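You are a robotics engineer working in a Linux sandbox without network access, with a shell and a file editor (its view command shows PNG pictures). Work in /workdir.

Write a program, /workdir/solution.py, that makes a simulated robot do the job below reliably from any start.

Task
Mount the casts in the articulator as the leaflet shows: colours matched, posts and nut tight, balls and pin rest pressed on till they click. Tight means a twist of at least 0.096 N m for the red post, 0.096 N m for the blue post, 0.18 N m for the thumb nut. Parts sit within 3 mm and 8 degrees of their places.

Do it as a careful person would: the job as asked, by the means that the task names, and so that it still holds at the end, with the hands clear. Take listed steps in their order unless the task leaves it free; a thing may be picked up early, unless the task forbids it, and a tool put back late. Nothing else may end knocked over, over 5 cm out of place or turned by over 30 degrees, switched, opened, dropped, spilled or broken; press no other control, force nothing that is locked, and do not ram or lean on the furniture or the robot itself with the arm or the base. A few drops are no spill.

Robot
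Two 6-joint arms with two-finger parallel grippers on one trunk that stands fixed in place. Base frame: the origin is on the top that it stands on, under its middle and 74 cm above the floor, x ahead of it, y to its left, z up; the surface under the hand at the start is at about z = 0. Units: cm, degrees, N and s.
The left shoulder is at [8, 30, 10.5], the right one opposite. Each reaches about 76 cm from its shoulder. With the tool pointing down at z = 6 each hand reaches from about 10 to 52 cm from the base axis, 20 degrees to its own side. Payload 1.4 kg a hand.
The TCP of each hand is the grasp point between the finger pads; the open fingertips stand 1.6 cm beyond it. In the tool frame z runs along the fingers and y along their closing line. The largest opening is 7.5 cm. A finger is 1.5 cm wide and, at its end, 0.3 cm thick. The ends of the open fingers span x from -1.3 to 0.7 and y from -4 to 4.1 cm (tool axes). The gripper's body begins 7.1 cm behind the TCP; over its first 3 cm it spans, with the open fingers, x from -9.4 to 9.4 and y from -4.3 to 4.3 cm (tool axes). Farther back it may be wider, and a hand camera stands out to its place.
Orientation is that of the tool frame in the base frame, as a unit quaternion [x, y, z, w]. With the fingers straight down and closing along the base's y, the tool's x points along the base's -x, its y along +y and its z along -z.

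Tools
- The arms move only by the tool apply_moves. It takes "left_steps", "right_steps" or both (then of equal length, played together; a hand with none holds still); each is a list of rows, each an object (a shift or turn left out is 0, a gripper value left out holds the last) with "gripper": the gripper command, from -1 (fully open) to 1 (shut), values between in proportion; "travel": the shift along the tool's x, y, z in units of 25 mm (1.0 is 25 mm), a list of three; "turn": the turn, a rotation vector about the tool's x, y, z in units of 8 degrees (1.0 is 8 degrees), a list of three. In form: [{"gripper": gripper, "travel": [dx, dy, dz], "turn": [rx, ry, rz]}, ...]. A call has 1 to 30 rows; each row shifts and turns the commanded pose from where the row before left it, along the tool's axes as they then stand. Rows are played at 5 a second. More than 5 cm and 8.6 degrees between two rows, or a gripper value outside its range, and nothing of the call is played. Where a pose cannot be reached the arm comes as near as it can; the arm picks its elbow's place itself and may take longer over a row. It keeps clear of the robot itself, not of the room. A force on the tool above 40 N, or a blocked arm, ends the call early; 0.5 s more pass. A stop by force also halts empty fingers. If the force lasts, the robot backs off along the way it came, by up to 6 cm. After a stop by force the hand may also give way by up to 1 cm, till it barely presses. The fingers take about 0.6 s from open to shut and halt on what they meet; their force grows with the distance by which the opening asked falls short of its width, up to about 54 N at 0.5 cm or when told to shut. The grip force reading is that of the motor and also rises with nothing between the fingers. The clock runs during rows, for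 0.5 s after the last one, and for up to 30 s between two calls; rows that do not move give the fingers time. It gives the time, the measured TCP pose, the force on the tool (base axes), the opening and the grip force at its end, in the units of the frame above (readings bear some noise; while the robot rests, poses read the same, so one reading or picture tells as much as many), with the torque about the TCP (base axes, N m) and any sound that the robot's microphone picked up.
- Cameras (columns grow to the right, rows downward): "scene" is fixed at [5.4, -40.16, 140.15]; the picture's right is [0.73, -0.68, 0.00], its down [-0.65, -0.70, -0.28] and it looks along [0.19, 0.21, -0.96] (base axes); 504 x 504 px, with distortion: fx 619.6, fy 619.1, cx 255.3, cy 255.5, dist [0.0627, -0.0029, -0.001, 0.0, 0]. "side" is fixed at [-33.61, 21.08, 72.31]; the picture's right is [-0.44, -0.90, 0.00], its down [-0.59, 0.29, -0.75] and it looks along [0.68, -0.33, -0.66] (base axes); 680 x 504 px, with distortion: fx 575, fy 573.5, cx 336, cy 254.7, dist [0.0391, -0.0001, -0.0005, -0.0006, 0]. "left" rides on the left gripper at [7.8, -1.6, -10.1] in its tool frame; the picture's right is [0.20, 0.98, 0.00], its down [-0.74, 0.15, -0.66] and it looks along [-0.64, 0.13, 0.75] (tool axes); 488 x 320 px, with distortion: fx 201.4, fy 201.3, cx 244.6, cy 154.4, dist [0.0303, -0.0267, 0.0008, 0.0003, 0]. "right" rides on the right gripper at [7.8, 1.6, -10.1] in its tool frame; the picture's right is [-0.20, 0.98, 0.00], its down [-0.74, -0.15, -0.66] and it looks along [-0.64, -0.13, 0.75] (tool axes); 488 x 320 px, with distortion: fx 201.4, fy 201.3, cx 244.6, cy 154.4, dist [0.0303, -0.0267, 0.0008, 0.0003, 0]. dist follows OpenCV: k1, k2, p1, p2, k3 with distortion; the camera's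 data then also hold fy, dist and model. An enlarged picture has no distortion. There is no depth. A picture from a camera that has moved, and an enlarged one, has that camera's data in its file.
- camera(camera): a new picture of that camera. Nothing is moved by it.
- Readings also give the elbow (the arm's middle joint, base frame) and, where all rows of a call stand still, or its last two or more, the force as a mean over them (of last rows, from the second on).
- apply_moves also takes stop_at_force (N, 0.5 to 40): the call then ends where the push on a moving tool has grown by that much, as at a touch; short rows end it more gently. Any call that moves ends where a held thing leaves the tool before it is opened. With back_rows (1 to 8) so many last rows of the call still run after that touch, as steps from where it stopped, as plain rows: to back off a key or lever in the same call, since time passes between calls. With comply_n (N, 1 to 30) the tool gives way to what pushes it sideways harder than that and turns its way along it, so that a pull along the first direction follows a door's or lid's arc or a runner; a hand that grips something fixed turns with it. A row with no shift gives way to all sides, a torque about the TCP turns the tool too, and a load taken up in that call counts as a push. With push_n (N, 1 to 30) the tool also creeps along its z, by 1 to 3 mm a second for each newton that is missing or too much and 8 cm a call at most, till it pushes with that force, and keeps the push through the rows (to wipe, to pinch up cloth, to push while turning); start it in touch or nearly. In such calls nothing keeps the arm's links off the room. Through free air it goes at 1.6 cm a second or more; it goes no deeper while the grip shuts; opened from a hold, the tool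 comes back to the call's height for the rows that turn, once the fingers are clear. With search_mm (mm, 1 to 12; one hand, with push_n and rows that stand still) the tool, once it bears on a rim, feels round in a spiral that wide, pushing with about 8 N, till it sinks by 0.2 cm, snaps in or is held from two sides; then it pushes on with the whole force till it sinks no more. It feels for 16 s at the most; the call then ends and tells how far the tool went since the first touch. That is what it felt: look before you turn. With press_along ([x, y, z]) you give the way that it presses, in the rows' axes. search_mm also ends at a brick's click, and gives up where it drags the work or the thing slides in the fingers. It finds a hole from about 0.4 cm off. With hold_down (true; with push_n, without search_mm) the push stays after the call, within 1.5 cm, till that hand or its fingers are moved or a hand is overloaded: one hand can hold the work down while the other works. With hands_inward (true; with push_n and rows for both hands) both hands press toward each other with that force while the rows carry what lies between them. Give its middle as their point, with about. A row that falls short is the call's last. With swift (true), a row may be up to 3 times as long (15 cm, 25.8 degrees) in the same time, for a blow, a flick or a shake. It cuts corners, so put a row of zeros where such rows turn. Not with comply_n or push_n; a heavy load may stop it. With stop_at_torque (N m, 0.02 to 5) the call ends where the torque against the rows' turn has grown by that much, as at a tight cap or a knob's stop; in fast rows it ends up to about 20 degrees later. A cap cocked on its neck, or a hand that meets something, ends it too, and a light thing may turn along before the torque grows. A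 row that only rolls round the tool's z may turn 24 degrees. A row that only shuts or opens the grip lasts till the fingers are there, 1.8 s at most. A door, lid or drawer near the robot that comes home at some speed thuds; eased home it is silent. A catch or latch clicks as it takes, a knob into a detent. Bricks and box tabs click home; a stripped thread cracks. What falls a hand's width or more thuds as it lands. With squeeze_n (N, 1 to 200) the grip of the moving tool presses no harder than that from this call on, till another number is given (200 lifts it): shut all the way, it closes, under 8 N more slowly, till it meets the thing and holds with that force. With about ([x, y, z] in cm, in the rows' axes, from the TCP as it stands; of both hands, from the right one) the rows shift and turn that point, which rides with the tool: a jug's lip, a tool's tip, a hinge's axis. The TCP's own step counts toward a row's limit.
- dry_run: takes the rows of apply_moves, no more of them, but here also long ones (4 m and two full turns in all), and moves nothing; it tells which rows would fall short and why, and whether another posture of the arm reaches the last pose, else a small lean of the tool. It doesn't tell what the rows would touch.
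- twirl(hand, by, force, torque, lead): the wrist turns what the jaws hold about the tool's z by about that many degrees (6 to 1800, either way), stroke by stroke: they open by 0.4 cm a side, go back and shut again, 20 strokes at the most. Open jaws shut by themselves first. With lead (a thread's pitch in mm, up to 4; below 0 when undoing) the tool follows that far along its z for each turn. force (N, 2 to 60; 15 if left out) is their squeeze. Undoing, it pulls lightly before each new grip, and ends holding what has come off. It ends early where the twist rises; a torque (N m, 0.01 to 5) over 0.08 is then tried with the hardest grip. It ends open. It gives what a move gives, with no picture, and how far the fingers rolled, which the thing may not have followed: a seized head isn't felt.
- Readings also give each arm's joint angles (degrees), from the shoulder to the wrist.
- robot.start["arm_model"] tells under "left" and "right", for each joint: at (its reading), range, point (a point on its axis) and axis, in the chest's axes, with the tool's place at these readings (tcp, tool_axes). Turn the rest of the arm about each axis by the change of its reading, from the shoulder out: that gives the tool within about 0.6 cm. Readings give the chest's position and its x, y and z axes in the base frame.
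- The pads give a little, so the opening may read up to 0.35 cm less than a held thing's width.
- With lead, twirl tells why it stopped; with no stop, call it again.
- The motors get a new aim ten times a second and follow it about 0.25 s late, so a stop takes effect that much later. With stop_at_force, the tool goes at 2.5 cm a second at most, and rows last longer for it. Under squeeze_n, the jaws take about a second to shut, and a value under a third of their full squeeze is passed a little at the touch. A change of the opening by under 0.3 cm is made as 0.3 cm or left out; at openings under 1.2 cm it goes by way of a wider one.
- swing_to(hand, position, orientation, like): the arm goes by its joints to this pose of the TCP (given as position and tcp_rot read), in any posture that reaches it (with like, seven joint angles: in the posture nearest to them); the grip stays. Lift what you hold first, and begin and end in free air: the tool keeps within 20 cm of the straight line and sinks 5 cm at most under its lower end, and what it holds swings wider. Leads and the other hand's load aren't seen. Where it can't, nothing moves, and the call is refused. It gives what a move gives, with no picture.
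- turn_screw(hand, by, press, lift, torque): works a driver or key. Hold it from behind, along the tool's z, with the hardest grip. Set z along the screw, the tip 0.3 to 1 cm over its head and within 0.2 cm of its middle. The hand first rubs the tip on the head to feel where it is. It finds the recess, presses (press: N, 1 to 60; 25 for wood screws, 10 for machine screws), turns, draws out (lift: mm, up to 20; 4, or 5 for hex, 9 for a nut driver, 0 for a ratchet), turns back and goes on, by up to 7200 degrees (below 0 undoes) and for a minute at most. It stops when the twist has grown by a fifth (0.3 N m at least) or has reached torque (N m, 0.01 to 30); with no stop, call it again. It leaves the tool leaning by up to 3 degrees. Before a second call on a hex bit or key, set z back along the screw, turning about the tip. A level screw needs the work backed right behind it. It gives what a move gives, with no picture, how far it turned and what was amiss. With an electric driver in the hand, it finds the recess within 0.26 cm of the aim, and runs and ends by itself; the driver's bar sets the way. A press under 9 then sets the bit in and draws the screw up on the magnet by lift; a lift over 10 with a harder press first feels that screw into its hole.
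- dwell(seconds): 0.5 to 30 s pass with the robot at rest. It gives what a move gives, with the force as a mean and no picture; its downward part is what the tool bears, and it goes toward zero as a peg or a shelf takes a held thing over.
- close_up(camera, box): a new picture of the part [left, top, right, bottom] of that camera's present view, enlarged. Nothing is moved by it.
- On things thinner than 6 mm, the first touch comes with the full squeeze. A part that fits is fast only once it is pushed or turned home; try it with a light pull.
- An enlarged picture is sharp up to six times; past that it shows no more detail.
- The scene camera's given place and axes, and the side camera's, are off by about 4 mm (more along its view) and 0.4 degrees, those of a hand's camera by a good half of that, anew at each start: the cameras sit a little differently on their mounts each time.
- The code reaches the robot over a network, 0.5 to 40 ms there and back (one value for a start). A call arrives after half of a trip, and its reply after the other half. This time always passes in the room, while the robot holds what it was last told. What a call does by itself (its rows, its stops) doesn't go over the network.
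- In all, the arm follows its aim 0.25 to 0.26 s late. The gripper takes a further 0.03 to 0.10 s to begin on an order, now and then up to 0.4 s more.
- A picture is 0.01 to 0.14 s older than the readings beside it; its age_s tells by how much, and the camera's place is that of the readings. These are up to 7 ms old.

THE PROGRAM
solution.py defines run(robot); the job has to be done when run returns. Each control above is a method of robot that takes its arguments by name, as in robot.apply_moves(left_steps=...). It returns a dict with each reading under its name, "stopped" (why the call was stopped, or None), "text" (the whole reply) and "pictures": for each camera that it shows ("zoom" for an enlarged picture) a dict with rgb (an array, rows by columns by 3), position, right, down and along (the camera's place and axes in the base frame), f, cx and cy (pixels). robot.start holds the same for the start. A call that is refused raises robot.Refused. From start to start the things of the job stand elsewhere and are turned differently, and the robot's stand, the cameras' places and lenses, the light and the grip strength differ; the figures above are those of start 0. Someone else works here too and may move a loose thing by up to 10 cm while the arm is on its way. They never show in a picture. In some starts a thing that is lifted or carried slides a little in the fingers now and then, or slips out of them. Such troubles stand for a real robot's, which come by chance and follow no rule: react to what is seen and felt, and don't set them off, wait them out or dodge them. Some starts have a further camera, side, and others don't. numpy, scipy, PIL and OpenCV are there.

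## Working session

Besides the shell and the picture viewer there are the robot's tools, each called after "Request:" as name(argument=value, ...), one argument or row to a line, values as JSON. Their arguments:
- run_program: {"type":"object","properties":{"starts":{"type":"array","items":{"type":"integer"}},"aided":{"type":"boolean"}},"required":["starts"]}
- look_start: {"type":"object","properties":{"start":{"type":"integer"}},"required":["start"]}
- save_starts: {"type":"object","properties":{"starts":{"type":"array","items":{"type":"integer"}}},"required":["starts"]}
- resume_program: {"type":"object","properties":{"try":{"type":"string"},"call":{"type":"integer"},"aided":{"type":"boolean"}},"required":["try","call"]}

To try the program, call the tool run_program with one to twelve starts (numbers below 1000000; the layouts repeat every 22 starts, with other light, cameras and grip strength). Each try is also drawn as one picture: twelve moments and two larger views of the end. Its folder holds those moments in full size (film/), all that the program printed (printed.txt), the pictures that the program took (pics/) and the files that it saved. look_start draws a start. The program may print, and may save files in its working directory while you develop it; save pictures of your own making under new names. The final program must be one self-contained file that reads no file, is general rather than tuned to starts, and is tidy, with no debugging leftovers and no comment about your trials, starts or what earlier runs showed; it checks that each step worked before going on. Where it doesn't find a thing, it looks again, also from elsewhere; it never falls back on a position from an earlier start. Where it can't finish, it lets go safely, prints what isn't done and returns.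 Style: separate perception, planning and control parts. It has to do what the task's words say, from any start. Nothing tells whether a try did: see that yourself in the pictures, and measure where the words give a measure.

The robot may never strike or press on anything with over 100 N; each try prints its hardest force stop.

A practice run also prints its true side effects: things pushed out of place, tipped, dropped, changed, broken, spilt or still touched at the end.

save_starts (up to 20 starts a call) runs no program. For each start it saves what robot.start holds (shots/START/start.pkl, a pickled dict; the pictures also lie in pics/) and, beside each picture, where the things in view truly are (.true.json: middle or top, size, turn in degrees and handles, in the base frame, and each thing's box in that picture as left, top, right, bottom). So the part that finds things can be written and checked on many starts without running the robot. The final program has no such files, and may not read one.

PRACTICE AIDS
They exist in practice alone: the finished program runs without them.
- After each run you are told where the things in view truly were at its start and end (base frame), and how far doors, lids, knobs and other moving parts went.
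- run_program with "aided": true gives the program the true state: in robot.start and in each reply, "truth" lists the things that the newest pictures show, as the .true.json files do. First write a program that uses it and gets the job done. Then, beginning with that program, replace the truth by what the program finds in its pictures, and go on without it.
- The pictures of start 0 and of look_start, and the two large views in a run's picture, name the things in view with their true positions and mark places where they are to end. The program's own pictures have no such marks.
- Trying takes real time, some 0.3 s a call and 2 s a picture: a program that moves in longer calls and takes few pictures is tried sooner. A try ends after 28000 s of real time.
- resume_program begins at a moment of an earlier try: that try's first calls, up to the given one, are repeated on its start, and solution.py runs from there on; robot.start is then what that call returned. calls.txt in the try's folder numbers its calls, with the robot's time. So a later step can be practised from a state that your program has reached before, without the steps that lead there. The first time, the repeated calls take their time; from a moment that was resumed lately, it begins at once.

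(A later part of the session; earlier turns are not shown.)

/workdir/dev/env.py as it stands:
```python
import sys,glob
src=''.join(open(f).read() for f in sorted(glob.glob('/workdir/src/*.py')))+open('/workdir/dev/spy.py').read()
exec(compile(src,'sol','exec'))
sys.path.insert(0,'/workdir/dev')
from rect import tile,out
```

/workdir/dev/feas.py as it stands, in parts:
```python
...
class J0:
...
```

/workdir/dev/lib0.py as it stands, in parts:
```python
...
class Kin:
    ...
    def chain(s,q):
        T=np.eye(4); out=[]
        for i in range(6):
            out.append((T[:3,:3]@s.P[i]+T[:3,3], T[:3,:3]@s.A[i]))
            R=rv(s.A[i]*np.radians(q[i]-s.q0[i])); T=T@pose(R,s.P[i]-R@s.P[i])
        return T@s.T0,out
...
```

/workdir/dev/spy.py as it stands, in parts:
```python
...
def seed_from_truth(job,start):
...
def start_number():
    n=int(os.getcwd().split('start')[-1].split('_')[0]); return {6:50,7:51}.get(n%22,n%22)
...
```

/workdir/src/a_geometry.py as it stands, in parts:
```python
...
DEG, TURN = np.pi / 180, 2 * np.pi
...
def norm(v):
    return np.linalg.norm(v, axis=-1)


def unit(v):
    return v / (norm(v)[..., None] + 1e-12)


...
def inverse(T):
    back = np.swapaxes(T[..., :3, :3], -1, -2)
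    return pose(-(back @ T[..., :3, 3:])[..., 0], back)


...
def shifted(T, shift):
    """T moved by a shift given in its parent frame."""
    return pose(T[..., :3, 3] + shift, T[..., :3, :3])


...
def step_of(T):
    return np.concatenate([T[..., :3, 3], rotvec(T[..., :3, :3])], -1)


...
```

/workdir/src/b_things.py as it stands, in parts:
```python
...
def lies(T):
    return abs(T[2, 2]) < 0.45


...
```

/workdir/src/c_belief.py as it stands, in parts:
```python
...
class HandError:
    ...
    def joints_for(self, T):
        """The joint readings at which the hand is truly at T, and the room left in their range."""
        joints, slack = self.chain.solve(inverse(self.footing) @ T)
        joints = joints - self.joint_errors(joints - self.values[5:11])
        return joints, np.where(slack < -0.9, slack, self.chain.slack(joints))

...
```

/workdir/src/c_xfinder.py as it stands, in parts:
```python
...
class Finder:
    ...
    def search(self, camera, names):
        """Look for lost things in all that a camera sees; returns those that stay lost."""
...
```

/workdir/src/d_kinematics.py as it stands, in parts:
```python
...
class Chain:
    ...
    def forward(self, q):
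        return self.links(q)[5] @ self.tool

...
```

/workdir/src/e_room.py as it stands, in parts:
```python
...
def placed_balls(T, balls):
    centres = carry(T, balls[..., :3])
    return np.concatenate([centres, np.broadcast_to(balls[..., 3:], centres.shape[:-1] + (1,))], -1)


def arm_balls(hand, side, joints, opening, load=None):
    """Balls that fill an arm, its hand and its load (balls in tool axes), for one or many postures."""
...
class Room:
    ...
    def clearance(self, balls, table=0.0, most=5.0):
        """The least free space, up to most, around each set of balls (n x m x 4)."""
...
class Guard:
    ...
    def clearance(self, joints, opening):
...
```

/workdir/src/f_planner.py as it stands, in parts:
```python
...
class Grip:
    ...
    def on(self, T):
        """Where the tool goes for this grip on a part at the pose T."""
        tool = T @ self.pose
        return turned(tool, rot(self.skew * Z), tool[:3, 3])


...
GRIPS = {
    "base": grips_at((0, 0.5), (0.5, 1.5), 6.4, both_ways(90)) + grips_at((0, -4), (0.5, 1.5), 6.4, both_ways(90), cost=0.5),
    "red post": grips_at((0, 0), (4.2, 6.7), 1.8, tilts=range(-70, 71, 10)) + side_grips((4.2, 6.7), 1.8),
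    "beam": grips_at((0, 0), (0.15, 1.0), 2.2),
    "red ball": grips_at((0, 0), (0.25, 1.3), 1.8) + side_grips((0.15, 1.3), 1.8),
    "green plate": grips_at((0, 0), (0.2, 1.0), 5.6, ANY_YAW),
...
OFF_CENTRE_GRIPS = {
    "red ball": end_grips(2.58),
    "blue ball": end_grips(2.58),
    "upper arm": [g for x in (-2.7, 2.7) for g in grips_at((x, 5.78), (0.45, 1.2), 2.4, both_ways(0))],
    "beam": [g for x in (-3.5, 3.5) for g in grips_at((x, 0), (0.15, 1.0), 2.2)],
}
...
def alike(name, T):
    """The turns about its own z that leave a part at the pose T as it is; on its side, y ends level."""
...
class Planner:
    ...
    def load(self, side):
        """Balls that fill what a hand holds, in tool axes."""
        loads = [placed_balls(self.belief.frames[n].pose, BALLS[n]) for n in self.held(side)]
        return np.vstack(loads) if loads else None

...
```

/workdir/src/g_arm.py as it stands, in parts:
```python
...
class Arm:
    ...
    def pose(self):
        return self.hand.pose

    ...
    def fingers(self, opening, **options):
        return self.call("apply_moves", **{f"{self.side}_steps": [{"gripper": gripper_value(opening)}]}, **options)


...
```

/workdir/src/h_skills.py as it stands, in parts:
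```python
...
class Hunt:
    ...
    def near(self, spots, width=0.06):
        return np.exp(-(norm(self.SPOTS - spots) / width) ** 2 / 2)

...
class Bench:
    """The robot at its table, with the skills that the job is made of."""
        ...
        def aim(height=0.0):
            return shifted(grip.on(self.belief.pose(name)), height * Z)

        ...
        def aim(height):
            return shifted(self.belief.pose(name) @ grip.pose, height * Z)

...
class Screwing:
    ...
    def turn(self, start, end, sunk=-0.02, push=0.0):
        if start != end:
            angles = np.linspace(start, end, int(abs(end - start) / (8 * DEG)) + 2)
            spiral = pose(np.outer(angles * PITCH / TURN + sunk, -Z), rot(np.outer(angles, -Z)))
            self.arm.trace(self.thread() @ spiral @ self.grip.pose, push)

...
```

```bash
cd /workdir && cat dev/spy.py | head -90 && cat build.py && cat > dev/x5.py <<'EOF'
def run(robot):
    J=Bench(robot); n=start_number(); seed_from_truth(J,n); b=J.belief; P=J.planner
    name,side={0:('blue ball','left'),11:('thumb nut','right')}[n]
    A=J.arms[side]; h=A.hand; T=b.pose(name); out=[]
    G=[replace(g,pose=turn@g.pose,skew=sk*DEG) for turn in alike(name,T) for g in GRIPS[name]+OFF_CENTRE_GRIPS.get(name,[]) for sk in range(-40,41,10) if not sk or lies(T)]
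    room=P.room(side,{name:T},True); t0=time.time()
    for op in sorted({g.opening for g in G}):
        A.fingers(op)
        for g in [g for g in G if g.opening==op]:
            tool=g.on(T); q,sl=h.joints_for(tool)
            if sl<1*DEG or tool[2,2]>-.2: continue
            cl=room.clearance(arm_balls(h,side,q[None],op),.45)[0]
            if cl<-.6: continue
            outw=unit((tool[:3,3]-h.chain.foot)*(1,1,0)); res=[]
            for way in (Z,unit(Z+outw),unit(.3*Z+outw)):
                Ps=np.array([shifted(tool,unit(.5*Z+outw)*d+way*4) for d in np.linspace(12,0,7)[:-1]]+[shifted(tool,way*d) for d in np.linspace(4,0,9)])
                qs,sls=h.joints_for(Ps); aims=np.concatenate([A.aim[None],h.chain.forward(np.linspace(h.joints,qs[0],11)[1:-1]),h.chain.forward(qs)])
                rows=[{"travel": (s[:3] / 2.5).tolist(), "turn": (s[3:] / (8 * DEG)).tolist()} for s in step_of(inverse(aims[:-1])@aims[1:])]
                res.append((qs,robot.dry_run(**{side+'_steps':rows})['text']))
            out.append((g.skew,op,tool,q,cl,res))
    print(len(out),time.time()-t0)
    pickle.dump(out,open('near.pkl','wb'))
EOF
python3 build.py spy x5
```

```text
# ---- dev harness
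import pickle, time, os, json, sys, types
np.set_printoptions(precision=2,suppress=True,linewidth=200)
LONG={'base':'articulator base','beam':'cross beam','green plate':'green mounting plate','orange plate':'orange mounting plate','red ball':'red hinge ball','blue ball':'blue hinge ball','board':'parts board','putty tub':'putty base tub'}
SHORT={v:k for k,v in LONG.items()}
U6=np.r_[1,1,1,DEG,DEG,DEG]
class Spy:
    n=0; t=0; truth={}; pics=0
    def __init__(s,robot): s.__dict__['r']=robot; s.__dict__['start']=robot.start; s.__dict__['Refused']=robot.Refused; Spy.note(robot.start)
    def proxy(s,start): s.__dict__['start']=start; return s
    @staticmethod
    def note(r):
        Spy.t=r.get('time_s',Spy.t)
        for t in r.get('truth') or []: Spy.truth[SHORT.get(t['name'],t['name'])]=t
    def __getattr__(s,name):
        def f(**k):
            Spy.n+=1; r=getattr(s.r,name)(**k); Spy.note(r)
            extra={a:b for a,b in r.items() if not(a.startswith(('left_','right_','chest')) or a in('text','pictures','time_s','truth') or 'joints allow' in a or b is None)}
            if extra and name not in('camera','close_up'): log('    >',name,extra)
            return r
        return f
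def log(*a):
    with open('log.txt','a') as f: print(f'[{Spy.n} {Spy.t:.0f}s]',*a,file=f)
def truth_pose(n,t=None):
    t=t or Spy.truth[n]; R=rot(t['yaw']*DEG*Z)
    if t['tilt']>45: R=R@rot(90*DEG*Y)
    return pose(np.array(t['centre'])-R@SHAPES[n].centre,R)
def overlay(pic,items,others=(),up=2):
    im=cv2.resize(pic.rgb[:,:,::-1].astype(np.uint8),None,fx=up,fy=up,interpolation=cv2.INTER_CUBIC)
    for k,(s,T) in enumerate(items):
        o=visible_outline(pic,s,T,items[:k]+items[k+1:]+list(others))
        for p,r in zip(o.pixels,o.rim): cv2.circle(im,tuple(np.round(((p+.5)*up-.5)*16).astype(int)),9,(0,255,0) if r else (0,255,255),-1,cv2.LINE_AA,4)
    return im
_study=Eyes.study
def study(self,picture,camera,names):
    _reg(); os.makedirs('looks',exist_ok=True); b=self.belief; fr=camera+' camera'
    state=pickle.dumps((b,self.openings,self.viewpoints)); before={n:b.relative(n,fr)[0] for n in b.frames if n in SHAPES}
    t=time.process_time(); fits=_study(self,picture,camera,names); t=time.process_time()-t
    log(f'    look {camera[0]}',' | '.join(f"{n} m{f.match:.2f} l{f.length:.0f} d{norm(point(f.pose,SHAPES[n].centre)-point(before[n],SHAPES[n].centre)):.2f}" for n,f in fits.items() if n in names or n=='base'))
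    back=inverse(b.pose(fr))
    cv2.imwrite(f'looks/{Spy.n:04d}.png',picture.rgb[:,:,::-1].astype(np.uint8))
    pickle.dump(dict(state=state,camera=camera,names=names,fits=fits,focal=picture.focal,centre=picture.centre,read=picture.read_pose,truth=dict(Spy.truth),hands=self.arms_in(camera),after={n:back@b.pose(n) for n in before}),open(f'looks/{Spy.n:04d}.pkl','wb'))
    return fits
Eyes.study=study
def _reg():
    m=types.ModuleType('sol'); m.__dict__.update(globals()); sys.modules['sol']=m
    for v in list(globals().values()):
        if isinstance(v,type) and v.__module__ in(__name__,'sol'): v.__module__='sol'
class Pk(pickle.Pickler):
    def persistent_id(s,o): return 'robot' if isinstance(o,Spy) else None
def checkpoint(job,tag):
    _reg()
    for l in job.bench.eyes.lenses.values(): l._gradients={}
    Pk(open(f'cp_{tag}.pkl','wb')).dump((job,Spy.n,Spy.truth)); log('CHECKPOINT',tag,'call',Spy.n)
def restore(robot,path):
    _reg()
    u=type('U',(pickle.Unpickler,),{'persistent_load':lambda s,p:robot})(open(path,'rb'))
    job,Spy.n,Spy.truth=u.load(); return job
def seed_from_truth(job,start):
    import glob
    for f in glob.glob(f'/workdir/shots/{start}/pics/*.true.json'):
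        for t in json.load(open(f))['things']: Spy.truth.setdefault(SHORT.get(t['name'],t['name']),t)
    a,b=(np.array(Spy.truth[n]['centre']) for n in('red post','blue post'))
    Spy.truth.setdefault('board',dict(centre=[b[0],b[1],2.1],yaw=np.arctan2(*(b-a)[1::-1])/DEG,tilt=0))
    for n,t in Spy.truth.items():
        if n=='leaflet': job.belief.put(n,None,flat_pose(*t['centre'][:2],t['yaw']*DEG)@pose((0,-1.9,0))@stances(n)[0],spread(.1,.1))
        elif n in SHAPES:
            T=truth_pose(n); T[2,3]={'red post':.8,'blue post':.8,'incisal pin':1.2}.get(n,.9 if t['tilt']>45 else 0)
            A=adjoint(inverse(pose((0,0,0),T[:3,:3])))
            job.belief.put(n,None,T,A@spread((.2,.2,.01),(.1,.1,0 if n in ROUND_PARTS and t['tilt']<45 else 1.5))@A.T+(spread(0,(2,2,0)) if n=='incisal pin' else 0))
        else: job.planner.obstacles.append((flat_pose(*t['centre'][:2],t['yaw']*DEG,t['centre'][2]),np.array(t['size'])/2+1,0))
def fresh(robot,path,done):
    """a new Bench from the truth kept in a checkpoint; the first `done` steps are mounted"""
    restore(robot,path); J=Bench(robot.proxy(start_of(start_number()))); seed_from_truth(J,start_number())
    for s in STEPS[:done]: J.belief.put(s.name,'base',pose(s.seat),spread(.05,(.5,.5,.5*(s.name not in ROUND_PARTS))))
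    for a in J.arms.values(): a.call('dwell',seconds=.5); a.lose_aim()
    return J
def start_of(n): return pickle.load(open(f'/workdir/shots/{n}/start.pkl','rb'))
def start_number():
    n=int(os.getcwd().split('start')[-1].split('_')[0]); return {6:50,7:51}.get(n%22,n%22)
def errs(job,*names):
    for n in names:
        t=Spy.truth[n]; T=job.belief.pose(n)
        log('  truth',n,t['centre'],'yaw',t['yaw'],'tilt',t['tilt'],t.get('foot_top_z'),'belief',point(T,SHAPES[n].centre),'yaw %.1f tilt %.1f'%(yaw_of(T)/DEG,np.arccos(min(1,T[2,2]))/DEG))
def state(arm,tag=''):
    r=arm.reading; s=arm.side
    log(' ',tag,'pos',arm.pose[:3,3],'aim-read',arm.aim[:3,3]-reading_pose(r,s)[:3,3],'F',arm.force,'T',r[s+'_wrist_torque'],'w',arm.opening,'gf',r[s+'_gripper_force'],'q',(arm.hand.joints/DEG).round(0))
_reg()
"""build.py [dev file ...]: concatenates src (and dev tails) into solution.py"""
import glob,sys
text=''.join(open(f).read() for f in sorted(glob.glob('/workdir/src/*.py')))
for f in sys.argv[1:]: text+='\n\n'+open(f'/workdir/dev/{f}.py').read()
compile(text,'solution.py','exec')
open('/workdir/solution.py','w').write(text); print(len(text.splitlines()),'lines')
2948 lines
```

Request:
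run_program(
  starts=[0,11],
  aided=true,
)

```text
start 0: the program ran to its end; ended at 8 s after 260 calls; force stops 0; side effects: none; picture: runs/037_start0/film.png
truly, at the start (base frame, cm): articulator base middle [28.4, -14.0, 1.4], turned 133.0 degrees; cross beam middle [20.0, 4.5, 0.5], turned -37.0 degrees; green mounting plate middle [32.3, -31.3, 0.8], turned 88.0 degrees; lower cast middle [43.5, -34.8, 1.9], turned -36.0 degrees; wax bite middle [54.3, -37.9, 0.5], turned 23.0 degrees; upper cast middle [40.5, -20.6, 2.2], turned -38.0 degrees; orange mounting plate middle [50.8, -27.2, 1.5], turned -53.0 degrees; upper arm middle [25.6, 13.9, 0.8], turned 46.0 degrees; incisal pin middle [14.9, -0.8, 7.0], turned -42.0 degrees; red post middle [7.3, 6.1, 5.2], turned -42.0 degrees; red hinge ball middle [36.5, -2.9, 0.9], turned -45.0 degrees; blue post middle [11.2, 2.6, 5.2], turned -42.0 degrees; blue hinge ball middle [12.9, 23.7, 0.9], turned 106.0 degrees; pin rest middle [-3.0, -16.5, 0.6], turned -21.0 degrees; thumb nut middle [65.7, -39.3, 0.8], turned 62.0 degrees; wax box middle [26.2, 43.1, 2.0], turned -50.0 degrees
truly, at the end (base frame, cm): articulator base middle [28.4, -14.0, 1.4], turned 133.0 degrees; cross beam middle [20.0, 4.5, 0.5], turned -37.0 degrees; green mounting plate middle [32.3, -31.3, 0.8], turned 88.0 degrees; lower cast middle [43.5, -34.8, 1.9], turned -36.0 degrees; wax bite middle [54.3, -37.9, 0.5], turned 23.0 degrees; upper cast middle [40.5, -20.6, 2.2], turned -38.0 degrees; orange mounting plate middle [50.8, -27.2, 1.5], turned -53.0 degrees; upper arm middle [25.6, 13.9, 0.8], turned 46.0 degrees; incisal pin middle [14.9, -0.8, 7.0], turned -42.0 degrees; red post middle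 [7.3, 6.1, 5.2], turned -42.0 degrees; red hinge ball middle [36.5, -2.9, 0.9], turned -45.0 degrees; blue post middle [11.2, 2.6, 5.2], turned -42.0 degrees; blue hinge ball middle [12.9, 23.7, 0.9], turned 106.0 degrees; pin rest middle [-3.0, -16.5, 0.6], turned -21.0 degrees; thumb nut middle [65.7, -39.3, 0.8], turned 62.0 degrees; wax box middle [26.2, 43.1, 2.0], turned -50.0 degrees
86 36.51291561126709

start 11: the program ran to its end; ended at 2 s after 76 calls; force stops 0; side effects: none; picture: runs/037_start11/film.png
truly, at the start (base frame, cm): articulator base middle [35.7, 14.1, 1.4], turned 76.0 degrees; cross beam middle [48.6, 31.0, 0.5], turned -123.0 degrees; green mounting plate middle [19.3, 21.0, 0.8], turned 49.0 degrees; lower cast middle [15.7, -13.5, 1.9], turned -128.0 degrees; wax bite middle [26.6, -8.5, 0.5], turned 39.0 degrees; upper cast middle [13.4, -1.9, 2.2], turned 45.0 degrees; orange mounting plate middle [14.7, 9.6, 1.5], turned 119.0 degrees; upper arm middle [55.9, 22.7, 0.8], turned -45.0 degrees; incisal pin middle [36.9, 37.5, 7.0], turned -144.0 degrees; red post middle [45.2, 43.5, 5.2], turned -144.0 degrees; red hinge ball middle [32.2, -25.0, 0.9], turned 155.0 degrees; blue post middle [41.0, 40.4, 5.2], turned -144.0 degrees; blue hinge ball middle [57.0, 47.3, 0.9], turned -122.0 degrees; pin rest middle [34.3, 54.0, 0.6], turned -141.0 degrees; thumb nut middle [11.8, -21.8, 0.8], turned -19.0 degrees; parts board middle [41.0, 40.4, 2.1], turned -144.0 degrees
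truly, at the end (base frame, cm): articulator base middle [35.7, 14.1, 1.4], turned 76.0 degrees; cross beam middle [48.6, 31.0, 0.5], turned -123.0 degrees; green mounting plate middle [19.3, 21.0, 0.8], turned 49.0 degrees; lower cast middle [15.7, -13.5, 1.9], turned -128.0 degrees; wax bite middle [26.6, -8.5, 0.5], turned 39.0 degrees; upper cast middle [13.4, -1.9, 2.2], turned 45.0 degrees; orange mounting plate middle [14.7, 9.6, 1.5], turned 119.0 degrees; upper arm middle [55.9, 22.7, 0.8], turned -45.0 degrees; incisal pin middle [36.9, 37.5, 7.0], turned -144.0 degrees; red post middle [45.2, 43.5, 5.2], turned -144.0 degrees; red hinge ball middle [32.2, -25.0, 0.9], turned 155.0 degrees; blue post middle [41.0, 40.4, 5.2], turned -144.0 degrees; blue hinge ball middle [57.0, 47.3, 0.9], turned -122.0 degrees; pin rest middle [34.3, 54.0, 0.6], turned -141.0 degrees; thumb nut middle [11.8, -21.8, 0.8], turned -19.0 degrees; parts board middle [41.0, 40.4, 2.1], turned -144.0 degrees
25 10.96472692489624
```

```bash
cd /workdir/dev && cat > t34.py <<'EOF'
from feas import *
def terms(G,joints,opening):
    links = G.chain.links(joints)
    fingers = [(G.FINGER + (0, opening / 2, 0, 0)) * (1, side, 1, 1) for side in (1, -1)]
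    hand = placed_balls(links[5] @ G.chain.tool, np.vstack([G.hand, *fingers]))
    arm = np.hstack([placed_balls(links[0], G.shoulder), placed_balls(links[1], G.upper)])[:, None]
    apart = (norm(hand[:, :, None, :3] - arm[..., :3]) - hand[:, :, None, 3] - arm[..., 3])[0]
    fx=np.array([G.fixed.clearance(hand[:,k:k+1],np.inf,8.0)[0]-2.5 for k in range(hand.shape[1])])
    i,j=np.unravel_index(apart.argmin(),apart.shape)
    return 'apart %.2f(%d,%d) fixed %.2f(%d)'%(apart.min(),i,j,fx.min(),fx.argmin())
if __name__=='__main__':
  for n,side in ((0,'left'),(11,'right')):
    J=J0(n); G=J.planner.guards[side]; out=pickle.load(open(f'/workdir/runs/037_start{n}/near.pkl','rb')); rows=[]
    for skew,op,tool,q,cl,res in out:
        f=[]
        for qs,text in res:
            m=re.search(r'\(row (\d+): (.*?); short by ([\d.]+) cm and ([\d.]+) deg',text)
            rs=re.search(r'fall short: row ([\d, ]+)',text)
            f.append('ok' if not m else f"{m[1]}-{rs[1].split(',')[-1].strip()}:{m[2][14:19]}:{m[3]}")
        rows.append((sum(x=='ok' for x in f),cl,f'skew {skew/DEG:.0f} op {op:.1f} q {(q/DEG).round()} z {tool[:3,2]} room {cl:.2f} {terms(G,q[None],op)} {f}'))
    rows.sort(key=lambda r:(-r[0],-r[1]))
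    print(n,sum(r[0]>0 for r in rows),len(rows)); [print(r[2]) for r in rows[:22]]
EOF
python3 t34.py
```

```text
0 15 86
skew 0 op 3.9 q [ 13. -10. 145.  62.  81.  27.] z [-0.33 -0.09 -0.94] room 0.63 apart 0.83(10,0) fixed 1.29(7) ['ok', 'ok', 'ok']
skew -10 op 3.9 q [ 22. -19. 148.  60.  85.  28.] z [-0.17 -0.02 -0.98] room 0.54 apart 0.48(10,0) fixed 1.65(7) ['ok', 'ok', 'ok']
skew -10 op 3.9 q [ 18.  -8. 144.  62.  82.  22.] z [-0.34 -0.04 -0.94] room 0.52 apart 1.51(10,0) fixed 1.61(7) ['ok', 'ok', 'ok']
skew 10 op 3.9 q [  3.  -0. 144.  63.  76.  26.] z [-0.45 -0.22 -0.87] room 0.48 apart 1.10(10,0) fixed 0.95(7) ['ok', 'ok', 'ok']
skew -20 op 3.9 q [ 26. -18. 147.  60.  86.  22.] z [-0.17  0.01 -0.98] room 0.48 apart 1.10(10,0) fixed 1.71(13) ['ok', 'ok', 'ok']
skew -20 op 3.9 q [ 23.  -6. 142.  62.  84.  18.] z [-0.34  0.02 -0.94] room 0.45 apart 1.28(0,2) fixed 1.67(13) ['ok', 'ok', 'ok']
skew -30 op 3.9 q [ 30. -17. 146.  60.  87.  16.] z [-0.17  0.04 -0.98] room 0.45 apart 0.05(0,2) fixed 1.38(13) ['ok', 'ok', 'ok']
skew -20 op 3.9 q [ 30. -29. 151.  58.  90.  26.] z [ 0.  0. -1.] room 0.43 apart 0.28(10,0) fixed 1.76(14) ['ok', 'ok', 'ok']
skew -30 op 3.9 q [ 28.  -5. 141.  63.  85.  13.] z [-0.33  0.08 -0.94] room 0.43 apart 0.32(0,2) fixed 1.34(13) ['ok', 'ok', 'ok']
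skew 0 op 3.9 q [  9.   2. 142.  64.  78.  22.] z [-0.48 -0.14 -0.87] room -0.03 apart 1.83(10,0) fixed 1.24(7) ['ok', 'ok', 'ok']
skew 10 op 3.9 q [  7. -12. 147.  62.  79.  32.] z [-0.31 -0.15 -0.94] room 0.50 apart 0.19(10,0) fixed 1.00(7) ['16-19:meet :0.5', 'ok', 'ok']
skew 20 op 3.9 q [ -3.  -3. 146.  62.  74.  30.] z [-0.4  -0.29 -0.87] room 0.38 apart 0.42(10,0) fixed 0.70(7) ['16-19:meet :0.5', 'ok', 'ok']
skew -10 op 3.9 q [ 15.   4. 140.  65.  80.  18.] z [-0.5  -0.05 -0.87] room -0.56 apart 2.36(0,2) fixed 1.55(7) ['10-10: end :2.2', 'ok', 'ok']
skew 0 op 3.9 q [ 18. -21. 149.  61.  84.  33.] z [-0.17 -0.05 -0.98] room 0.64 apart -0.11(10,0) fixed 1.33(7) ['16-19:meet :0.6', '24-24:meet :0.4', 'ok']
skew -20 op 3.9 q [ 21.   5. 138.  65.  82.  14.] z [-0.5   0.03 -0.87] room -0.60 apart 1.72(0,2) fixed 1.62(13) ['8-10: end :1.0', '9-10: end :2.1', 'ok']
skew 0 op 3.9 q [ 37. -42. 154.  62.  98.  52.] z [ 0.17  0.05 -0.98] room 0.65 apart -1.63(10,0) fixed 0.40(8) ['16-24:meet :2.1', '19-24:meet :0.5', '20-24:meet :0.4']
skew 0 op 3.9 q [ 25. -32. 152.  60.  90.  41.] z [ 0.  0. -1.] room 0.63 apart -0.77(10,0) fixed 1.19(8) ['16-24:meet :1.3', '22-24:meet :0.5', '23-24:meet :0.5']
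skew -10 op 3.9 q [ 27. -31. 151.  59.  90.  33.] z [ 0.  0. -1.] room 0.55 apart -0.28(10,0) fixed 1.65(8) ['16-19:meet :0.6', '23-24:meet :0.4', '24-24:meet :0.5']
skew -10 op 3.9 q [ 38. -42. 154.  60.  97.  43.] z [ 0.17  0.02 -0.98] room 0.54 apart -1.30(10,0) fixed 0.85(8) ['16-24:meet :1.7', '19-24:meet :0.3', '21-24:meet :0.4']
skew 10 op 3.1 q [ 54.  -3. 140.  63.  93. -10.] z [-0.15  0.31 -0.94] room 0.52 apart -2.69(0,2) fixed 0.36(14) ['16-24:meet :0.8', '19-24:meet :0.4', '19-24:meet :0.4']
skew 10 op 3.9 q [ 22. -34. 152.  61.  90.  48.] z [ 0.  0. -1.] room 0.52 apart -1.14(10,0) fixed 0.75(8) ['16-24:meet :1.5', '20-24:meet :0.4', '22-24:meet :0.5']
skew 10 op 3.9 q [ 14. -24. 150.  61.  84.  39.] z [-0.16 -0.08 -0.98] room 0.48 apart -0.63(10,0) fixed 1.03(7) ['16-24:meet :1.2', '22-24:meet :0.5', '23-24:meet :0.5']
11 9 25
skew 0 op 4.1 q [ 33. -19. 147.  60.  85.  32.] z [-0.17  0.   -0.98] room 0.64 apart 0.59(16,0) fixed 0.70(13) ['ok', 'ok', 'ok']
skew 0 op 4.1 q [ 25.   4. 140.  64.  78.  22.] z [-0.5   0.   -0.87] room 0.52 apart 2.55(16,0) fixed 0.59(13) ['ok', 'ok', 'ok']
skew 0 op 4.1 q [ 28.  -8. 144.  62.  81.  26.] z [-0.34 -0.   -0.94] room 0.47 apart 1.55(16,0) fixed 0.65(13) ['ok', 'ok', 'ok']
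skew 0 op 4.1 q [ 43. -28. 150.  58.  90.  28.] z [ 0.  0. -1.] room 0.04 apart 0.75(16,0) fixed 0.78(8) ['ok', 'ok', 'ok']
skew 0 op 4.1 q [ 39. -16. 146.  60.  86.  23.] z [-0.17 -0.04 -0.98] room -0.34 apart 1.52(16,0) fixed 0.47(7) ['ok', 'ok', 'ok']
skew 0 op 4.1 q [ 21. -11. 146.  61.  78.  34.] z [-0.33  0.09 -0.94] room 0.32 apart 0.57(16,0) fixed 0.14(13) ['16-16:meet :1.1', 'ok', 'ok']
skew 0 op 4.1 q [ 16.   0. 143.  63.  75.  28.] z [-0.48  0.13 -0.87] room 0.15 apart 1.43(16,0) fixed 0.09(13) ['16-16:meet :1.3', 'ok', 'ok']
skew 0 op 4.1 q [  8.  -5. 147.  62.  72.  34.] z [-0.43  0.25 -0.87] room -0.27 apart 0.42(16,0) fixed -0.36(13) ['16-24:meet :1.6', 'ok', 'ok']
skew 0 op 4.1 q [ 39. -29. 150.  59.  90.  39.] z [ 0.  0. -1.] room 0.64 apart -0.08(16,0) fixed 0.82(14) ['17-24:meet :0.5', '24-24:meet :0.3', 'ok']
skew 0 op 4.1 q [ 35. -32. 152.  60.  90.  50.] z [ 0.  0. -1.] room 0.64 apart -0.69(16,0) fixed 0.09(14) ['16-24:meet :1.0', '22-24:meet :0.5', '23-24:meet :0.5']
skew 0 op 4.1 q [ 27. -22. 149.  60.  83.  41.] z [-0.17  0.04 -0.98] room 0.49 apart -0.20(16,0) fixed 0.19(13) ['16-24:meet :0.6', '24-24:meet :0.5', '24-24:meet :0.3']
skew 0 op 4.1 q [ 50. -40. 153.  60.  98.  50.] z [ 0.17 -0.   -0.98] room 0.38 apart -1.05(16,0) fixed -0.02(14) ['16-24:meet :1.2', '21-24:meet :0.5', '22-24:meet :0.5']
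skew 0 op 4.1 q [ 51. -40. 153.  58.  96.  36.] z [ 0.17  0.04 -0.98] room 0.19 apart -0.44(16,0) fixed 0.02(8) ['16-24:meet :0.5', '23-24:meet :0.5', '24-24:meet :0.5']
skew 0 op 4.1 q [ 47. -26. 149.  57.  90.  17.] z [ 0.  0. -1.] room 0.06 apart -0.60(1,0) fixed 0.06(8) ['23-24:meet :0.5', '23-24:meet :0.5', '22-24:meet :0.4']
skew 0 op 4.1 q [ 22. -27. 152.  61.  82.  51.] z [-0.15  0.09 -0.98] room 0.05 apart -0.70(16,0) fixed -0.31(14) ['16-16:meet :1.5', '22-24:meet :0.5', '23-24:meet :0.5']
skew 0 op 4.1 q [ 13. -16. 150.  61.  76.  42.] z [-0.3   0.17 -0.94] room -0.11 apart -0.22(16,0) fixed -0.30(13) ['16-21:meet :1.6', '22-24:meet :0.4', '24-24:meet :0.5']
skew 0 op 4.1 q [ 32. -35. 153.  62.  90.  62.] z [ 0.  0. -1.] room -0.18 apart -0.95(16,0) fixed -0.58(14) ['16-24:meet :1.1', '21-24:meet :0.4', '22-24:meet :0.5']
skew 0 op 4.1 q [ 63. -50. 156.  60. 105.  46.] z [ 0.33  0.09 -0.94] room -0.31 apart -1.16(16,0) fixed -0.49(8) ['16-24:meet :1.2', '20-24:meet :0.5', '21-24:meet :0.3']
skew 0 op 4.1 q [ 52. -26. 149.  57.  90.   7.] z [ 0.  0. -1.] room -0.40 apart -2.52(1,0) fixed -0.68(8) ['16-24:meet :1.9', '16-24:meet :0.4', '17-24:meet :0.5']
skew 0 op 4.1 q [  6. -22. 153.  62.  74.  49.] z [-0.24  0.24 -0.94] room -0.41 apart -0.66(16,0) fixed -0.65(13) ['16-24:meet :1.7', '21-24:meet :0.5', '22-24:meet :0.5']
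skew 0 op 4.1 q [ 49. -40. 153.  62.  99.  64.] z [ 0.17 -0.04 -0.98] room -0.44 apart -1.28(16,0) fixed -0.72(14) ['16-24:meet :1.5', '20-24:meet :0.5', '21-24:meet :0.5']
skew 0 op 4.1 q [ 65. -47. 155.  62. 108.  64.] z [ 0.34  0.   -0.94] room -0.51 apart -1.54(16,0) fixed -0.62(14) ['16-24:meet :1.8', '19-24:meet :0.5', '20-24:meet :0.3']
```

```bash
cd /workdir && python3 -c "
import json,glob
for n in [0,1,2,3,4,5,50,51]+list(range(8,22)):
    T={}
    for f in glob.glob(f'shots/{n}/pics/*.true.json'):
        for t in json.load(open(f))['things']: T[t['name']]=t
    print(n,[(k[:3],T[k]['tilt'],T[k]['centre'][2]) for k in T if 'ball' in k],end=' | ')
"; echo; grep -n "blue ball" runs/036_start0/log.txt | cut -c1-220 | head -12; cat src/b_things.py
```

```text
0 [('red', 90, 0.9), ('blu', 90, 0.9)] | 1 [('red', 90, 0.9), ('blu', 90, 0.9)] | 2 [('red', 90, 0.9), ('blu', 90, 0.9)] | 3 [('red', 90, 0.9), ('blu', 90, 0.9)] | 4 [('red', 90, 0.9), ('blu', 90, 0.9)] | 5 [('red', 90, 0.9), ('blu', 90, 0.9)] | 50 [('red', 90, 0.9), ('blu', 90, 0.9)] | 51 [('red', 90, 0.9), ('blu', 90, 0.9)] | 8 [('red', 90, 0.9), ('blu', 90, 0.9)] | 9 [('red', 90, 0.9), ('blu', 90, 0.9)] | 10 [('red', 90, 0.9), ('blu', 90, 0.9)] | 11 [('red', 90, 0.9), ('blu', 90, 0.9)] | 12 [('red', 90, 0.9), ('blu', 90, 0.9)] | 13 [('red', 90, 0.9), ('blu', 90, 0.9)] | 14 [('red', 90, 0.9), ('blu', 90, 0.9)] | 15 [('red', 90, 0.9), ('blu', 90, 0.9)] | 16 [('red', 90, 0.9), ('blu', 90, 0.9)] | 17 [('red', 90, 0.9), ('blu', 90, 0.9)] | 18 [('red', 90, 0.9), ('blu', 90, 0.9)] | 19 [('red', 90, 0.9), ('blu', 90, 0.9)] | 20 [('red', 90, 0.9), ('blu', 90, 0.9)] | 21 [('red', 90, 0.9), ('blu', 90, 0.9)] | 
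194:[267 464s] do blue ball
195:[268 464s] |||TROUBLE in next_leg : no hand can bring the blue ball to its place @ ['next_leg']
196:[268 464s] |recover blue ball no hand can bring the blue ball to its place
199:[272 470s] |||TROUBLE in next_leg : no hand can bring the blue ball to its place @ ['next_leg']
200:[272 470s] |recover blue ball no hand can bring the blue ball to its place
203:[276 476s] |||TROUBLE in next_leg : no hand can bring the blue ball to its place @ ['next_leg']
204:[276 476s] |recover blue ball no hand can bring the blue ball to its place
207:[280 481s] |||TROUBLE in next_leg : no hand can bring the blue ball to its place @ ['next_leg']
208:[280 481s] |recover blue ball no hand can bring the blue ball to its place
211:[284 486s] |||TROUBLE in next_leg : no hand can bring the blue ball to its place @ ['next_leg']
212:[284 486s] |recover blue ball no hand can bring the blue ball to its place
215:[288 492s] |||TROUBLE in next_leg : no hand can bring the blue ball to its place @ ['next_leg']


def key_block(z, colour):
    return prism(mirrored((0.85, -0.9), (1.35, 0.9)), z, z + 0.6, colour, top=0.12)


def base_shape():
    plates = [prism(outline, 0.3, 1.5, "grey", 0.1, 0.1)
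              for outline in (rectangle(-7.4, 7.4, 4.1, 7.5, 0.8), rectangle(-3.2, 3.2, -8.8, 4.4, 1.2))]
    studs = [prism(circle(0.3, x, 5.8), 1.5, 2.7, "grey", 0.08) for x in (-5.5, 5.5)]
    discs = [Mark(circle(1.3, x, 5.8), 1.5, colour) for x, colour in ((-5.5, "red"), (5.5, "blue"))]
    return Shape(plates + studs + [key_block(1.5, "grey"), prism(circle(0.5, 0, -6.8), 1.5, 2.2, "grey", 0.12)], discs)


def post_shape(colour):
    return Shape([prism(circle(0.9), 0, 6.75, colour), prism(circle(0.44), 6.75, 8.8, "grey", 0.12)])


def ball_shape(colour):
    return Shape([prism(circle(0.89), 0.03, 1.3, colour)], [Mark(circle(0.57), 0.03, colour, -1)], (1.88 * Z, 0.7))


def plate_shape(colour, top):
    return Shape([prism(circle(2.8), 0, 0.97, colour), top], [Mark(mirrored((0, -2.52), (0.42, -1.79)), 1.0, "white")])


def upper_arm_shape():
    sockets = [prism(rectangle(x, x + 2.57, 4.5, 7.07, 0.25), 0, 1.58, "black") for x in (-6.8, 4.23)]
    bars = [prism(rectangle(-1.19, 1.19, -5.77, 4.6), 0.36, 1.18, "grey"),
            prism(rectangle(-4.23, 4.23, 4.6, 6.96), 0.36, 1.18, "grey")]
    holes = [Mark(circle(0.35), 1.18, "black"), Mark(circle(0.34, 0, -6.8), 1.58, "black")]
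    return Shape(sockets + bars + [prism(circle(1.08, 0, -6.8), 0, 1.58, "grey")], holes)


CAST = mirrored((1.27, -2.8), (2.64, -1.19), (3.33, 1.77), (2.635, 2.79))
TEETH = mirrored((0.8, -2.0), (2.0, -1.2), (2.7, 0.2), (3.05, 1.7), (2.8, 2.2))
BITE = mirrored((0, -2.74), (1.45, -2.37), (2.7, -1.14), (3.3, 1.05), (3.04, 1.55), (0, 2.35))
SHAPES = {
    "base": base_shape(),
    "board": Shape([prism(rectangle(-7.5, 7.5, -2.4, 2.4), 0, 0.8, "white"), prism(circle(1.1, 5.2), 0.8, 4.2, "white")],
                   [Mark(circle(0.46, 5.2), 4.2, "grey")]),
    "red post": post_shape("red"),
    "blue post": post_shape("blue"),
    "beam": Shape([prism(rectangle(-6.82, 6.82, -1.1, 1.1, 0.52), 0, 0.95, "grey")],
                  [Mark(circle(0.51, x), 0.97, "black") for x in (-5.5, 5.5)]),
    "red ball": ball_shape("red"),
    "blue ball": ball_shape("blue"),
    "green plate": plate_shape("green", key_block(0.99, "green")),
    "pin rest": Shape([prism(circle(1.5), 0, 1.12, "white")], [Mark(circle(0.5), 1.2, "grey")]),
    "lower cast": Shape([prism(inset(CAST, 0.08), 0, 1.2, "white"), prism(CAST, 1.2, 2.28, "yellow"),
                         prism(TEETH, 2.27, 3.75, "yellow", drawn=False)]),
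    "wax bite": Shape([prism(BITE, 0, 0.97, "pink")], [Mark(inset(BITE, 0.24), 0.97, "pink")]),
    "upper cast": Shape([prism(TEETH, -0.05, 1.31, "slate", drawn=False), prism(CAST, 1.3, 2.6, "slate"),
                         prism(inset(CAST, 0.03), 2.6, 3.68, "white"), key_block(3.69, "white")]),
    "orange plate": plate_shape("orange", prism(circle(0.29), 0.97, 3.0, "grey", 0.08)),
    "upper arm": upper_arm_shape(),
    "incisal pin": Shape([prism(circle(0.3), 0, 10.0, "grey"), prism(circle(0.71), 10.0, 11.58, "grey")]),
    "thumb nut": Shape([prism(circle(1.38), 0.55, 1.56, "black"), prism(circle(0.8), 0, 0.55, "black", drawn=False)],
                       [Mark(circle(0.42), 1.62, "black")]),
    "leaflet": Shape([prism(rectangle(-21, 21, 0, 30.3), -0.4, 0, "paper")]),
    "wax box": Shape([prism(rectangle(-9, 9, -4.5, 4.5), 0, 4, "red")], [Mark(rectangle(-9, 9, -4.5, -0.6), 4, "white")]),
    "putty tub": Shape([prism(circle(4.5), 0, 1.3, "white"), prism(circle(4.5), 1.3, 5.8, "blue", 0.4),
                        prism(circle(4.1), 5.8, 7.5, "blue")]),
}
SCENERY = ("leaflet", "wax box", "putty tub")
IN_BOARD = {"red post": pose((-5.2, 0, 0.8)), "blue post": pose((0, 0, 0.8)), "incisal pin": pose((5.2, 0, 1.2))}
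ROUND_PARTS = {"red post", "blue post", "red ball", "blue ball", "pin rest", "incisal pin", "thumb nut", "putty tub"}


def lies(T):
    return abs(T[2, 2]) < 0.45


def lying_pose(name, x, y, yaw, nod=0):
    """A round part on its side, with its middle over (x, y) and its top towards yaw, dipped by nod degrees."""
    shape = SHAPES[name]
    T = pose((x, y, 0), rot(yaw * Z) @ rot((nod + (87.6 if name == "incisal pin" else 90)) * DEG * Y)) @ pose(-shape.centre)
    return shifted(T, -carry(T, shape.corners)[:, 2].min() * Z)


def stances(name):
    """The ways in which a thing may rest on the table, with its middle over the origin."""
    upright = pose(rotation=rot(60 * DEG * X * (name == "leaflet")))
    upright = shifted(upright, -point(upright, SHAPES[name].centre) * (1, 1, 0))
    lying = lying_pose(name, 0, 0, 0)
    if "ball" in name:
        return [lying, lying_pose(name, 0, 0, 0, 17), upright]
    return [lying] if name == "incisal pin" else [lying, upright] if "post" in name else [upright]


def fingertips(opening):
    """The ends of the fingers, as their hand's camera sees them."""
    def solid(side, *rings, drawn=True):
        return Solid(np.array([level(rectangle(back, front, *sorted(side * (opening / 2 + np.array(across)))), z)
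                               for z, back, front, across in rings]), "black", drawn)

    tip = (-1.0, -2.46, 0.67, (0, 0.63)), (0.14, -1.7, 0.52, (0, 0.39)), (1.46, -0.5, 0.57, (0, 0.26))
    root = [(z, -3.5, 0.7, (-0.1, 1.2)) for z in (-3.0, -0.9)]
    return Shape([solid(side, *rings, drawn=rings is tip) for side in (1, -1) for rings in (tip, root)])


def hand_shape(opening, margin=0.2):
    """The fingers and the hand's body, a little enlarged: they hide what is behind them."""
    def finger(side):
        rings = [level(rectangle(left - margin, 0.55 + margin,
                                 *sorted((side * (opening / 2 - margin / 2), side * (opening / 2 + thick + margin)))), z)
                 for z, left, thick in ((-4.7, -9.4, 2.4), (1.6 + margin, -1.0, 0.3))]
        return Solid(np.array(rings), "black", drawn=False)

    return Shape([finger(1), finger(-1), prism(rectangle(-9.4, 1, -6.5, 6.5), -8, -4.5, "black")])
```

```bash
cd /workdir && grep -h "short by" runs/036_start*/log.txt runs/035_start*/log.txt | cut -c1-420 | head -8; grep -n "short" runs/036_start11/calls.txt | cut -c1-300 | head -3; tail -3 runs/036_start11/calls.txt | cut -c1-300; cat src/c_belief.py
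```

```text
[677 840s]     > apply_moves {'right hand out of reach, approached as far as the arm can': "row 9 (row 9: the arm would meet the robot's body; short by 0.7 cm and 4.0 degrees)"}
[677 840s] ||||TROUBLE in reach_for : the right arm fell short by 0.7 cm and 4.0 degrees @ ['reach_for', 'go_over', 'go', 'travel', 'command', 'call']
[677 840s] |recover thumb nut the right arm fell short by 0.7 cm and 4.0 degrees
[685 850s]     > apply_moves {'right hand out of reach, approached as far as the arm can': "row 9 (row 9: the arm would meet the robot's body; short by 0.6 cm and 4.0 degrees)"}
[685 850s] ||||TROUBLE in reach_for : the right arm fell short by 0.6 cm and 4.0 degrees @ ['reach_for', 'go_over', 'go', 'travel', 'command', 'call']
[685 850s] |recover thumb nut the right arm fell short by 0.6 cm and 4.0 degrees
[693 860s]     > apply_moves {'right hand out of reach, approached as far as the arm can': "row 9 (row 9: the arm would meet the robot's body; short by 0.6 cm and 4.0 degrees)"}
[693 860s] ||||TROUBLE in reach_for : the right arm fell short by 0.6 cm and 4.0 degrees @ ['reach_for', 'go_over', 'go', 'travel', 'command', 'call']
715 889.6 s apply_moves
716 890.3 s swing_to
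717 892.7 s apply_moves


# ======================================================================================
# Perception: one joint belief about the arms' errors and the places of things
# ======================================================================================


def spread(shift, turn):
    """The covariance of a small step with these standard deviations (cm; degrees)."""
    return np.diag(np.r_[np.broadcast_to(shift, 3), np.broadcast_to(turn, 3) * DEG] ** 2)


def reading_pose(reading, side):
    return pose(reading[f"{side}_position"], Rotation.from_quat(reading[f"{side}_tcp_rot"]).as_matrix())


def read_joints(chain, reading, side):
    """An arm's joint angles; the tool's pose tells them more finely than their own readings do."""
    rough, fine = np.array(reading[f"{side}_joint angles"])[JOINTS] * DEG, chain.solve(reading_pose(reading, side))[0]
    return fine if np.abs(fine - rough).max() < 4 * DEG else rough


class HandError:
    """How a hand's true pose differs from its reading.

    The values are a shift and a lean of the arm's foot, then for each joint an offset, its give
    under the arm's weight and a wandering rest. Play in the gears is followed from the readings.
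    """
    GIVE = np.array([0, 0.045, 0.045, 0.3, 0.5, 0]) * DEG
    WANDER = np.array([0.07, 0.06, 0.08, 0.15, 0.13, 0.15]) * DEG
    PRIOR = np.r_[1.1, 0.9, 0.5, np.array([0.7, 0.7, 0.7, 0.6, 0.6, 3.0, 3.0, 3.5]) * DEG, 0.5 * GIVE, WANDER]
    PLAY = np.array([0.12, 0, 0, 0.04, 0.05, 0.02]) * DEG

    def __init__(self, chain, at, joints):
        self.chain, self.at, self.values = chain, at, np.zeros(len(self.PRIOR))
        self.wandering = slice(at.stop - 6, at.stop)
        self.joints, self.play = joints, np.zeros(6)

    @property
    def footing(self):
        return shifted(turned(np.eye(4), rot(np.r_[self.values[3:5], 0]), self.chain.foot), self.values[:3])

    def joint_errors(self, joints):
        offsets, give, wander = self.values[5:].reshape(3, 6)
        return offsets + (self.GIVE + give) * self.chain.torques(joints) + wander

    def true_pose(self, joints):
        return self.footing @ self.chain.forward(joints + self.joint_errors(joints))

    def joints_for(self, T):
        """The joint readings at which the hand is truly at T, and the room left in their range."""
        joints, slack = self.chain.solve(inverse(self.footing) @ T)
        joints = joints - self.joint_errors(joints - self.values[5:11])
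        return joints, np.where(slack < -0.9, slack, self.chain.slack(joints))

    @property
    def pose(self):
        return self.true_pose(self.joints + self.play)

    def slope(self):
        """How a step of the true pose, in its own axes, depends on the values."""
        T = self.pose
        of_foot = adjoint(inverse(shifted(T, -self.chain.foot)))[:, :5]
        rates = self.chain.rates(self.joints + self.joint_errors(self.joints))
        rates = np.vstack([T[:3, :3].T @ rates[:3], T[:3, :3].T @ rates[3:]])
        return np.hstack([of_foot, rates, rates * self.chain.torques(self.joints), rates])


@dataclass
class Frame:
    """A thing or a camera: its pose in its parent's frame, and its place in the covariance."""
    parent: str
    pose: np.ndarray
    at: slice


class Belief:
    """A Kalman filter over frames that hang on the room (None), on a hand or on each other."""

    def __init__(self):
        self.covariance = np.zeros((0, 0))
        self.frames, self.hands = {}, {}

    def _grow(self, count):
        self.covariance = np.pad(self.covariance, (0, count))
        return slice(len(self.covariance) - count, len(self.covariance))

    def _reset(self, at, covariance):
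        self.covariance[at], self.covariance[:, at] = 0, 0
        self.covariance[at, at] = covariance

    def add_hand(self, side, chain, reading):
        hand = self.hands[side] = HandError(chain, self._grow(len(HandError.PRIOR)), read_joints(chain, reading, side))
        self._reset(hand.at, np.diag(hand.PRIOR ** 2))

    def put(self, name, parent, T, covariance):
        """Say anew where a frame is in its parent, forgetting what was known of it."""
        at = self.frames[name].at if name in self.frames else self._grow(6)
        self.frames[name] = Frame(parent, T, at)
        self._reset(at, covariance)

    def lose(self, name):
        """Forget where a thing is. Till it is found again it lies far under the floor, with all that rides on it."""
        self.put(name, None, pose(-1000 * Z), np.zeros((6, 6)))

    def known(self, names):
        return [name for name in names if self.pose(name)[2, 3] > -100]

    def loosen(self, name, covariance):
        at = self.frames[name].at
        self.covariance[at, at] += covariance

    def _fade(self, at, kept, covariance):
        self.covariance[at] *= kept
        self.covariance[:, at] *= kept
        self.covariance[at, at] += (1 - kept ** 2) * covariance

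    def fade(self, name, kept, covariance):
        """Let a frame's small offset from its parent partly give way to a new, unknown one."""
        frame = self.frames[name]
        frame.pose = nudge(kept * step_of(frame.pose))
        self._fade(frame.at, kept, covariance)

    def stir(self, name, shift, turn):
        """Allow for a slide and a spin of a thing on what it rests on (cm; degrees)."""
        level_axes = adjoint(pose(rotation=self.pose(name)[:3, :3].T))
        self.loosen(name, level_axes @ spread((shift, shift, 0), (0, 0, turn)) @ level_axes.T)

    def shake(self, side, turn):
        """Allow for a bend of each joint of an arm by about this many degrees."""
        at = self.hands[side].wandering
        self.covariance[at, at] += (turn * DEG) ** 2 * np.eye(6)

    def hang(self, name, parent):
        """Let a frame ride with another parent from now on."""
        T, slope = self.relative(name, parent)
        frame = self.frames[name]
        self.covariance[frame.at] = slope @ self.covariance
        self.covariance[:, frame.at] = self.covariance @ slope.T
        frame.parent, frame.pose = parent, T

    def follow(self, side, reading):
        """Take a hand's new reading."""
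        hand = self.hands[side]
        joints = read_joints(hand.chain, reading, side)
        way = norm((joints - hand.joints) * JOINT_WEIGHTS)
        hand.play = np.clip(hand.play - (joints - hand.joints), -hand.PLAY, hand.PLAY)
        hand.joints = joints
        kept = np.exp(-(way + min(10 * way, 2)) / 20)
        hand.values[-6:] *= kept
        self._fade(hand.wandering, kept, np.diag(hand.WANDER ** 2))

    def root(self, name):
        """The hand that a frame rides with, or None."""
        return self.root(self.frames[name].parent) if name in self.frames else name

    def pose(self, name):
        if name is None or name in self.hands:
            return self.hands[name].pose if name else np.eye(4)
        return self.pose(self.frames[name].parent) @ self.frames[name].pose

    def _slope(self, name):
        slope = np.zeros((6, len(self.covariance)))
        if name in self.hands:
            slope[:, self.hands[name].at] = self.hands[name].slope()
        elif name is not None:
            frame = self.frames[name]
            slope = adjoint(inverse(frame.pose)) @ self._slope(frame.parent)
            slope[:, frame.at] = np.eye(6)
        return slope

    def relative(self, name, other):
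        """A frame's pose in another, and how a step of it depends on the filter's state."""
        T = inverse(self.pose(other)) @ self.pose(name)
        return T, self._slope(name) - adjoint(inverse(T)) @ self._slope(other)

    def expect(self, names, other):
        """The poses of frames in another, and their joint covariance."""
        poses, slopes = zip(*(self.relative(name, other) for name in names))
        return poses, np.vstack(slopes) @ self.covariance @ np.vstack(slopes).T

    def surprise(self, name, other, T, information, gradient):
        """A finding's squared distance from what was expected, in standard deviations."""
        (expected,), covariance = self.expect([name], other)
        off = step_of(inverse(expected) @ T)
        return off @ np.linalg.solve(np.eye(6) + information @ covariance, information @ off + 2 * gradient)

    def absorb(self, findings):
        """Take in findings (name, other frame, pose in it, information, gradient)."""
        information = block_diag(*(f[3] for f in findings))
        gradient = np.concatenate([f[4] for f in findings])
        taken = np.zeros(len(self.covariance))
        for _ in range(3):
            poses, slopes = zip(*(self.relative(*f[:2]) for f in findings))
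            slope = np.vstack(slopes)
            off = np.concatenate([step_of(inverse(f[2]) @ T) for f, T in zip(findings, poses)])
            shared = self.covariance @ slope.T
            gain = np.linalg.solve(np.eye(len(off)) + slope @ shared @ information, shared.T).T
            step = gain @ (gradient + information @ (slope @ taken - off)) - taken
            taken += step
            for hand in self.hands.values():
                hand.values += step[hand.at]
            for frame in self.frames.values():
                frame.pose = frame.pose @ nudge(step[frame.at])
        self.covariance -= gain @ information @ shared.T
        self.covariance = (self.covariance + self.covariance.T) / 2

    def insist(self, name, other, T, shift, turn):
        """Take in that a frame is at T in another, within these deviations (cm; degrees)."""
        self.absorb([(name, other, T, np.diag(1 / spread(shift, turn).diagonal()), np.zeros(6))])
```

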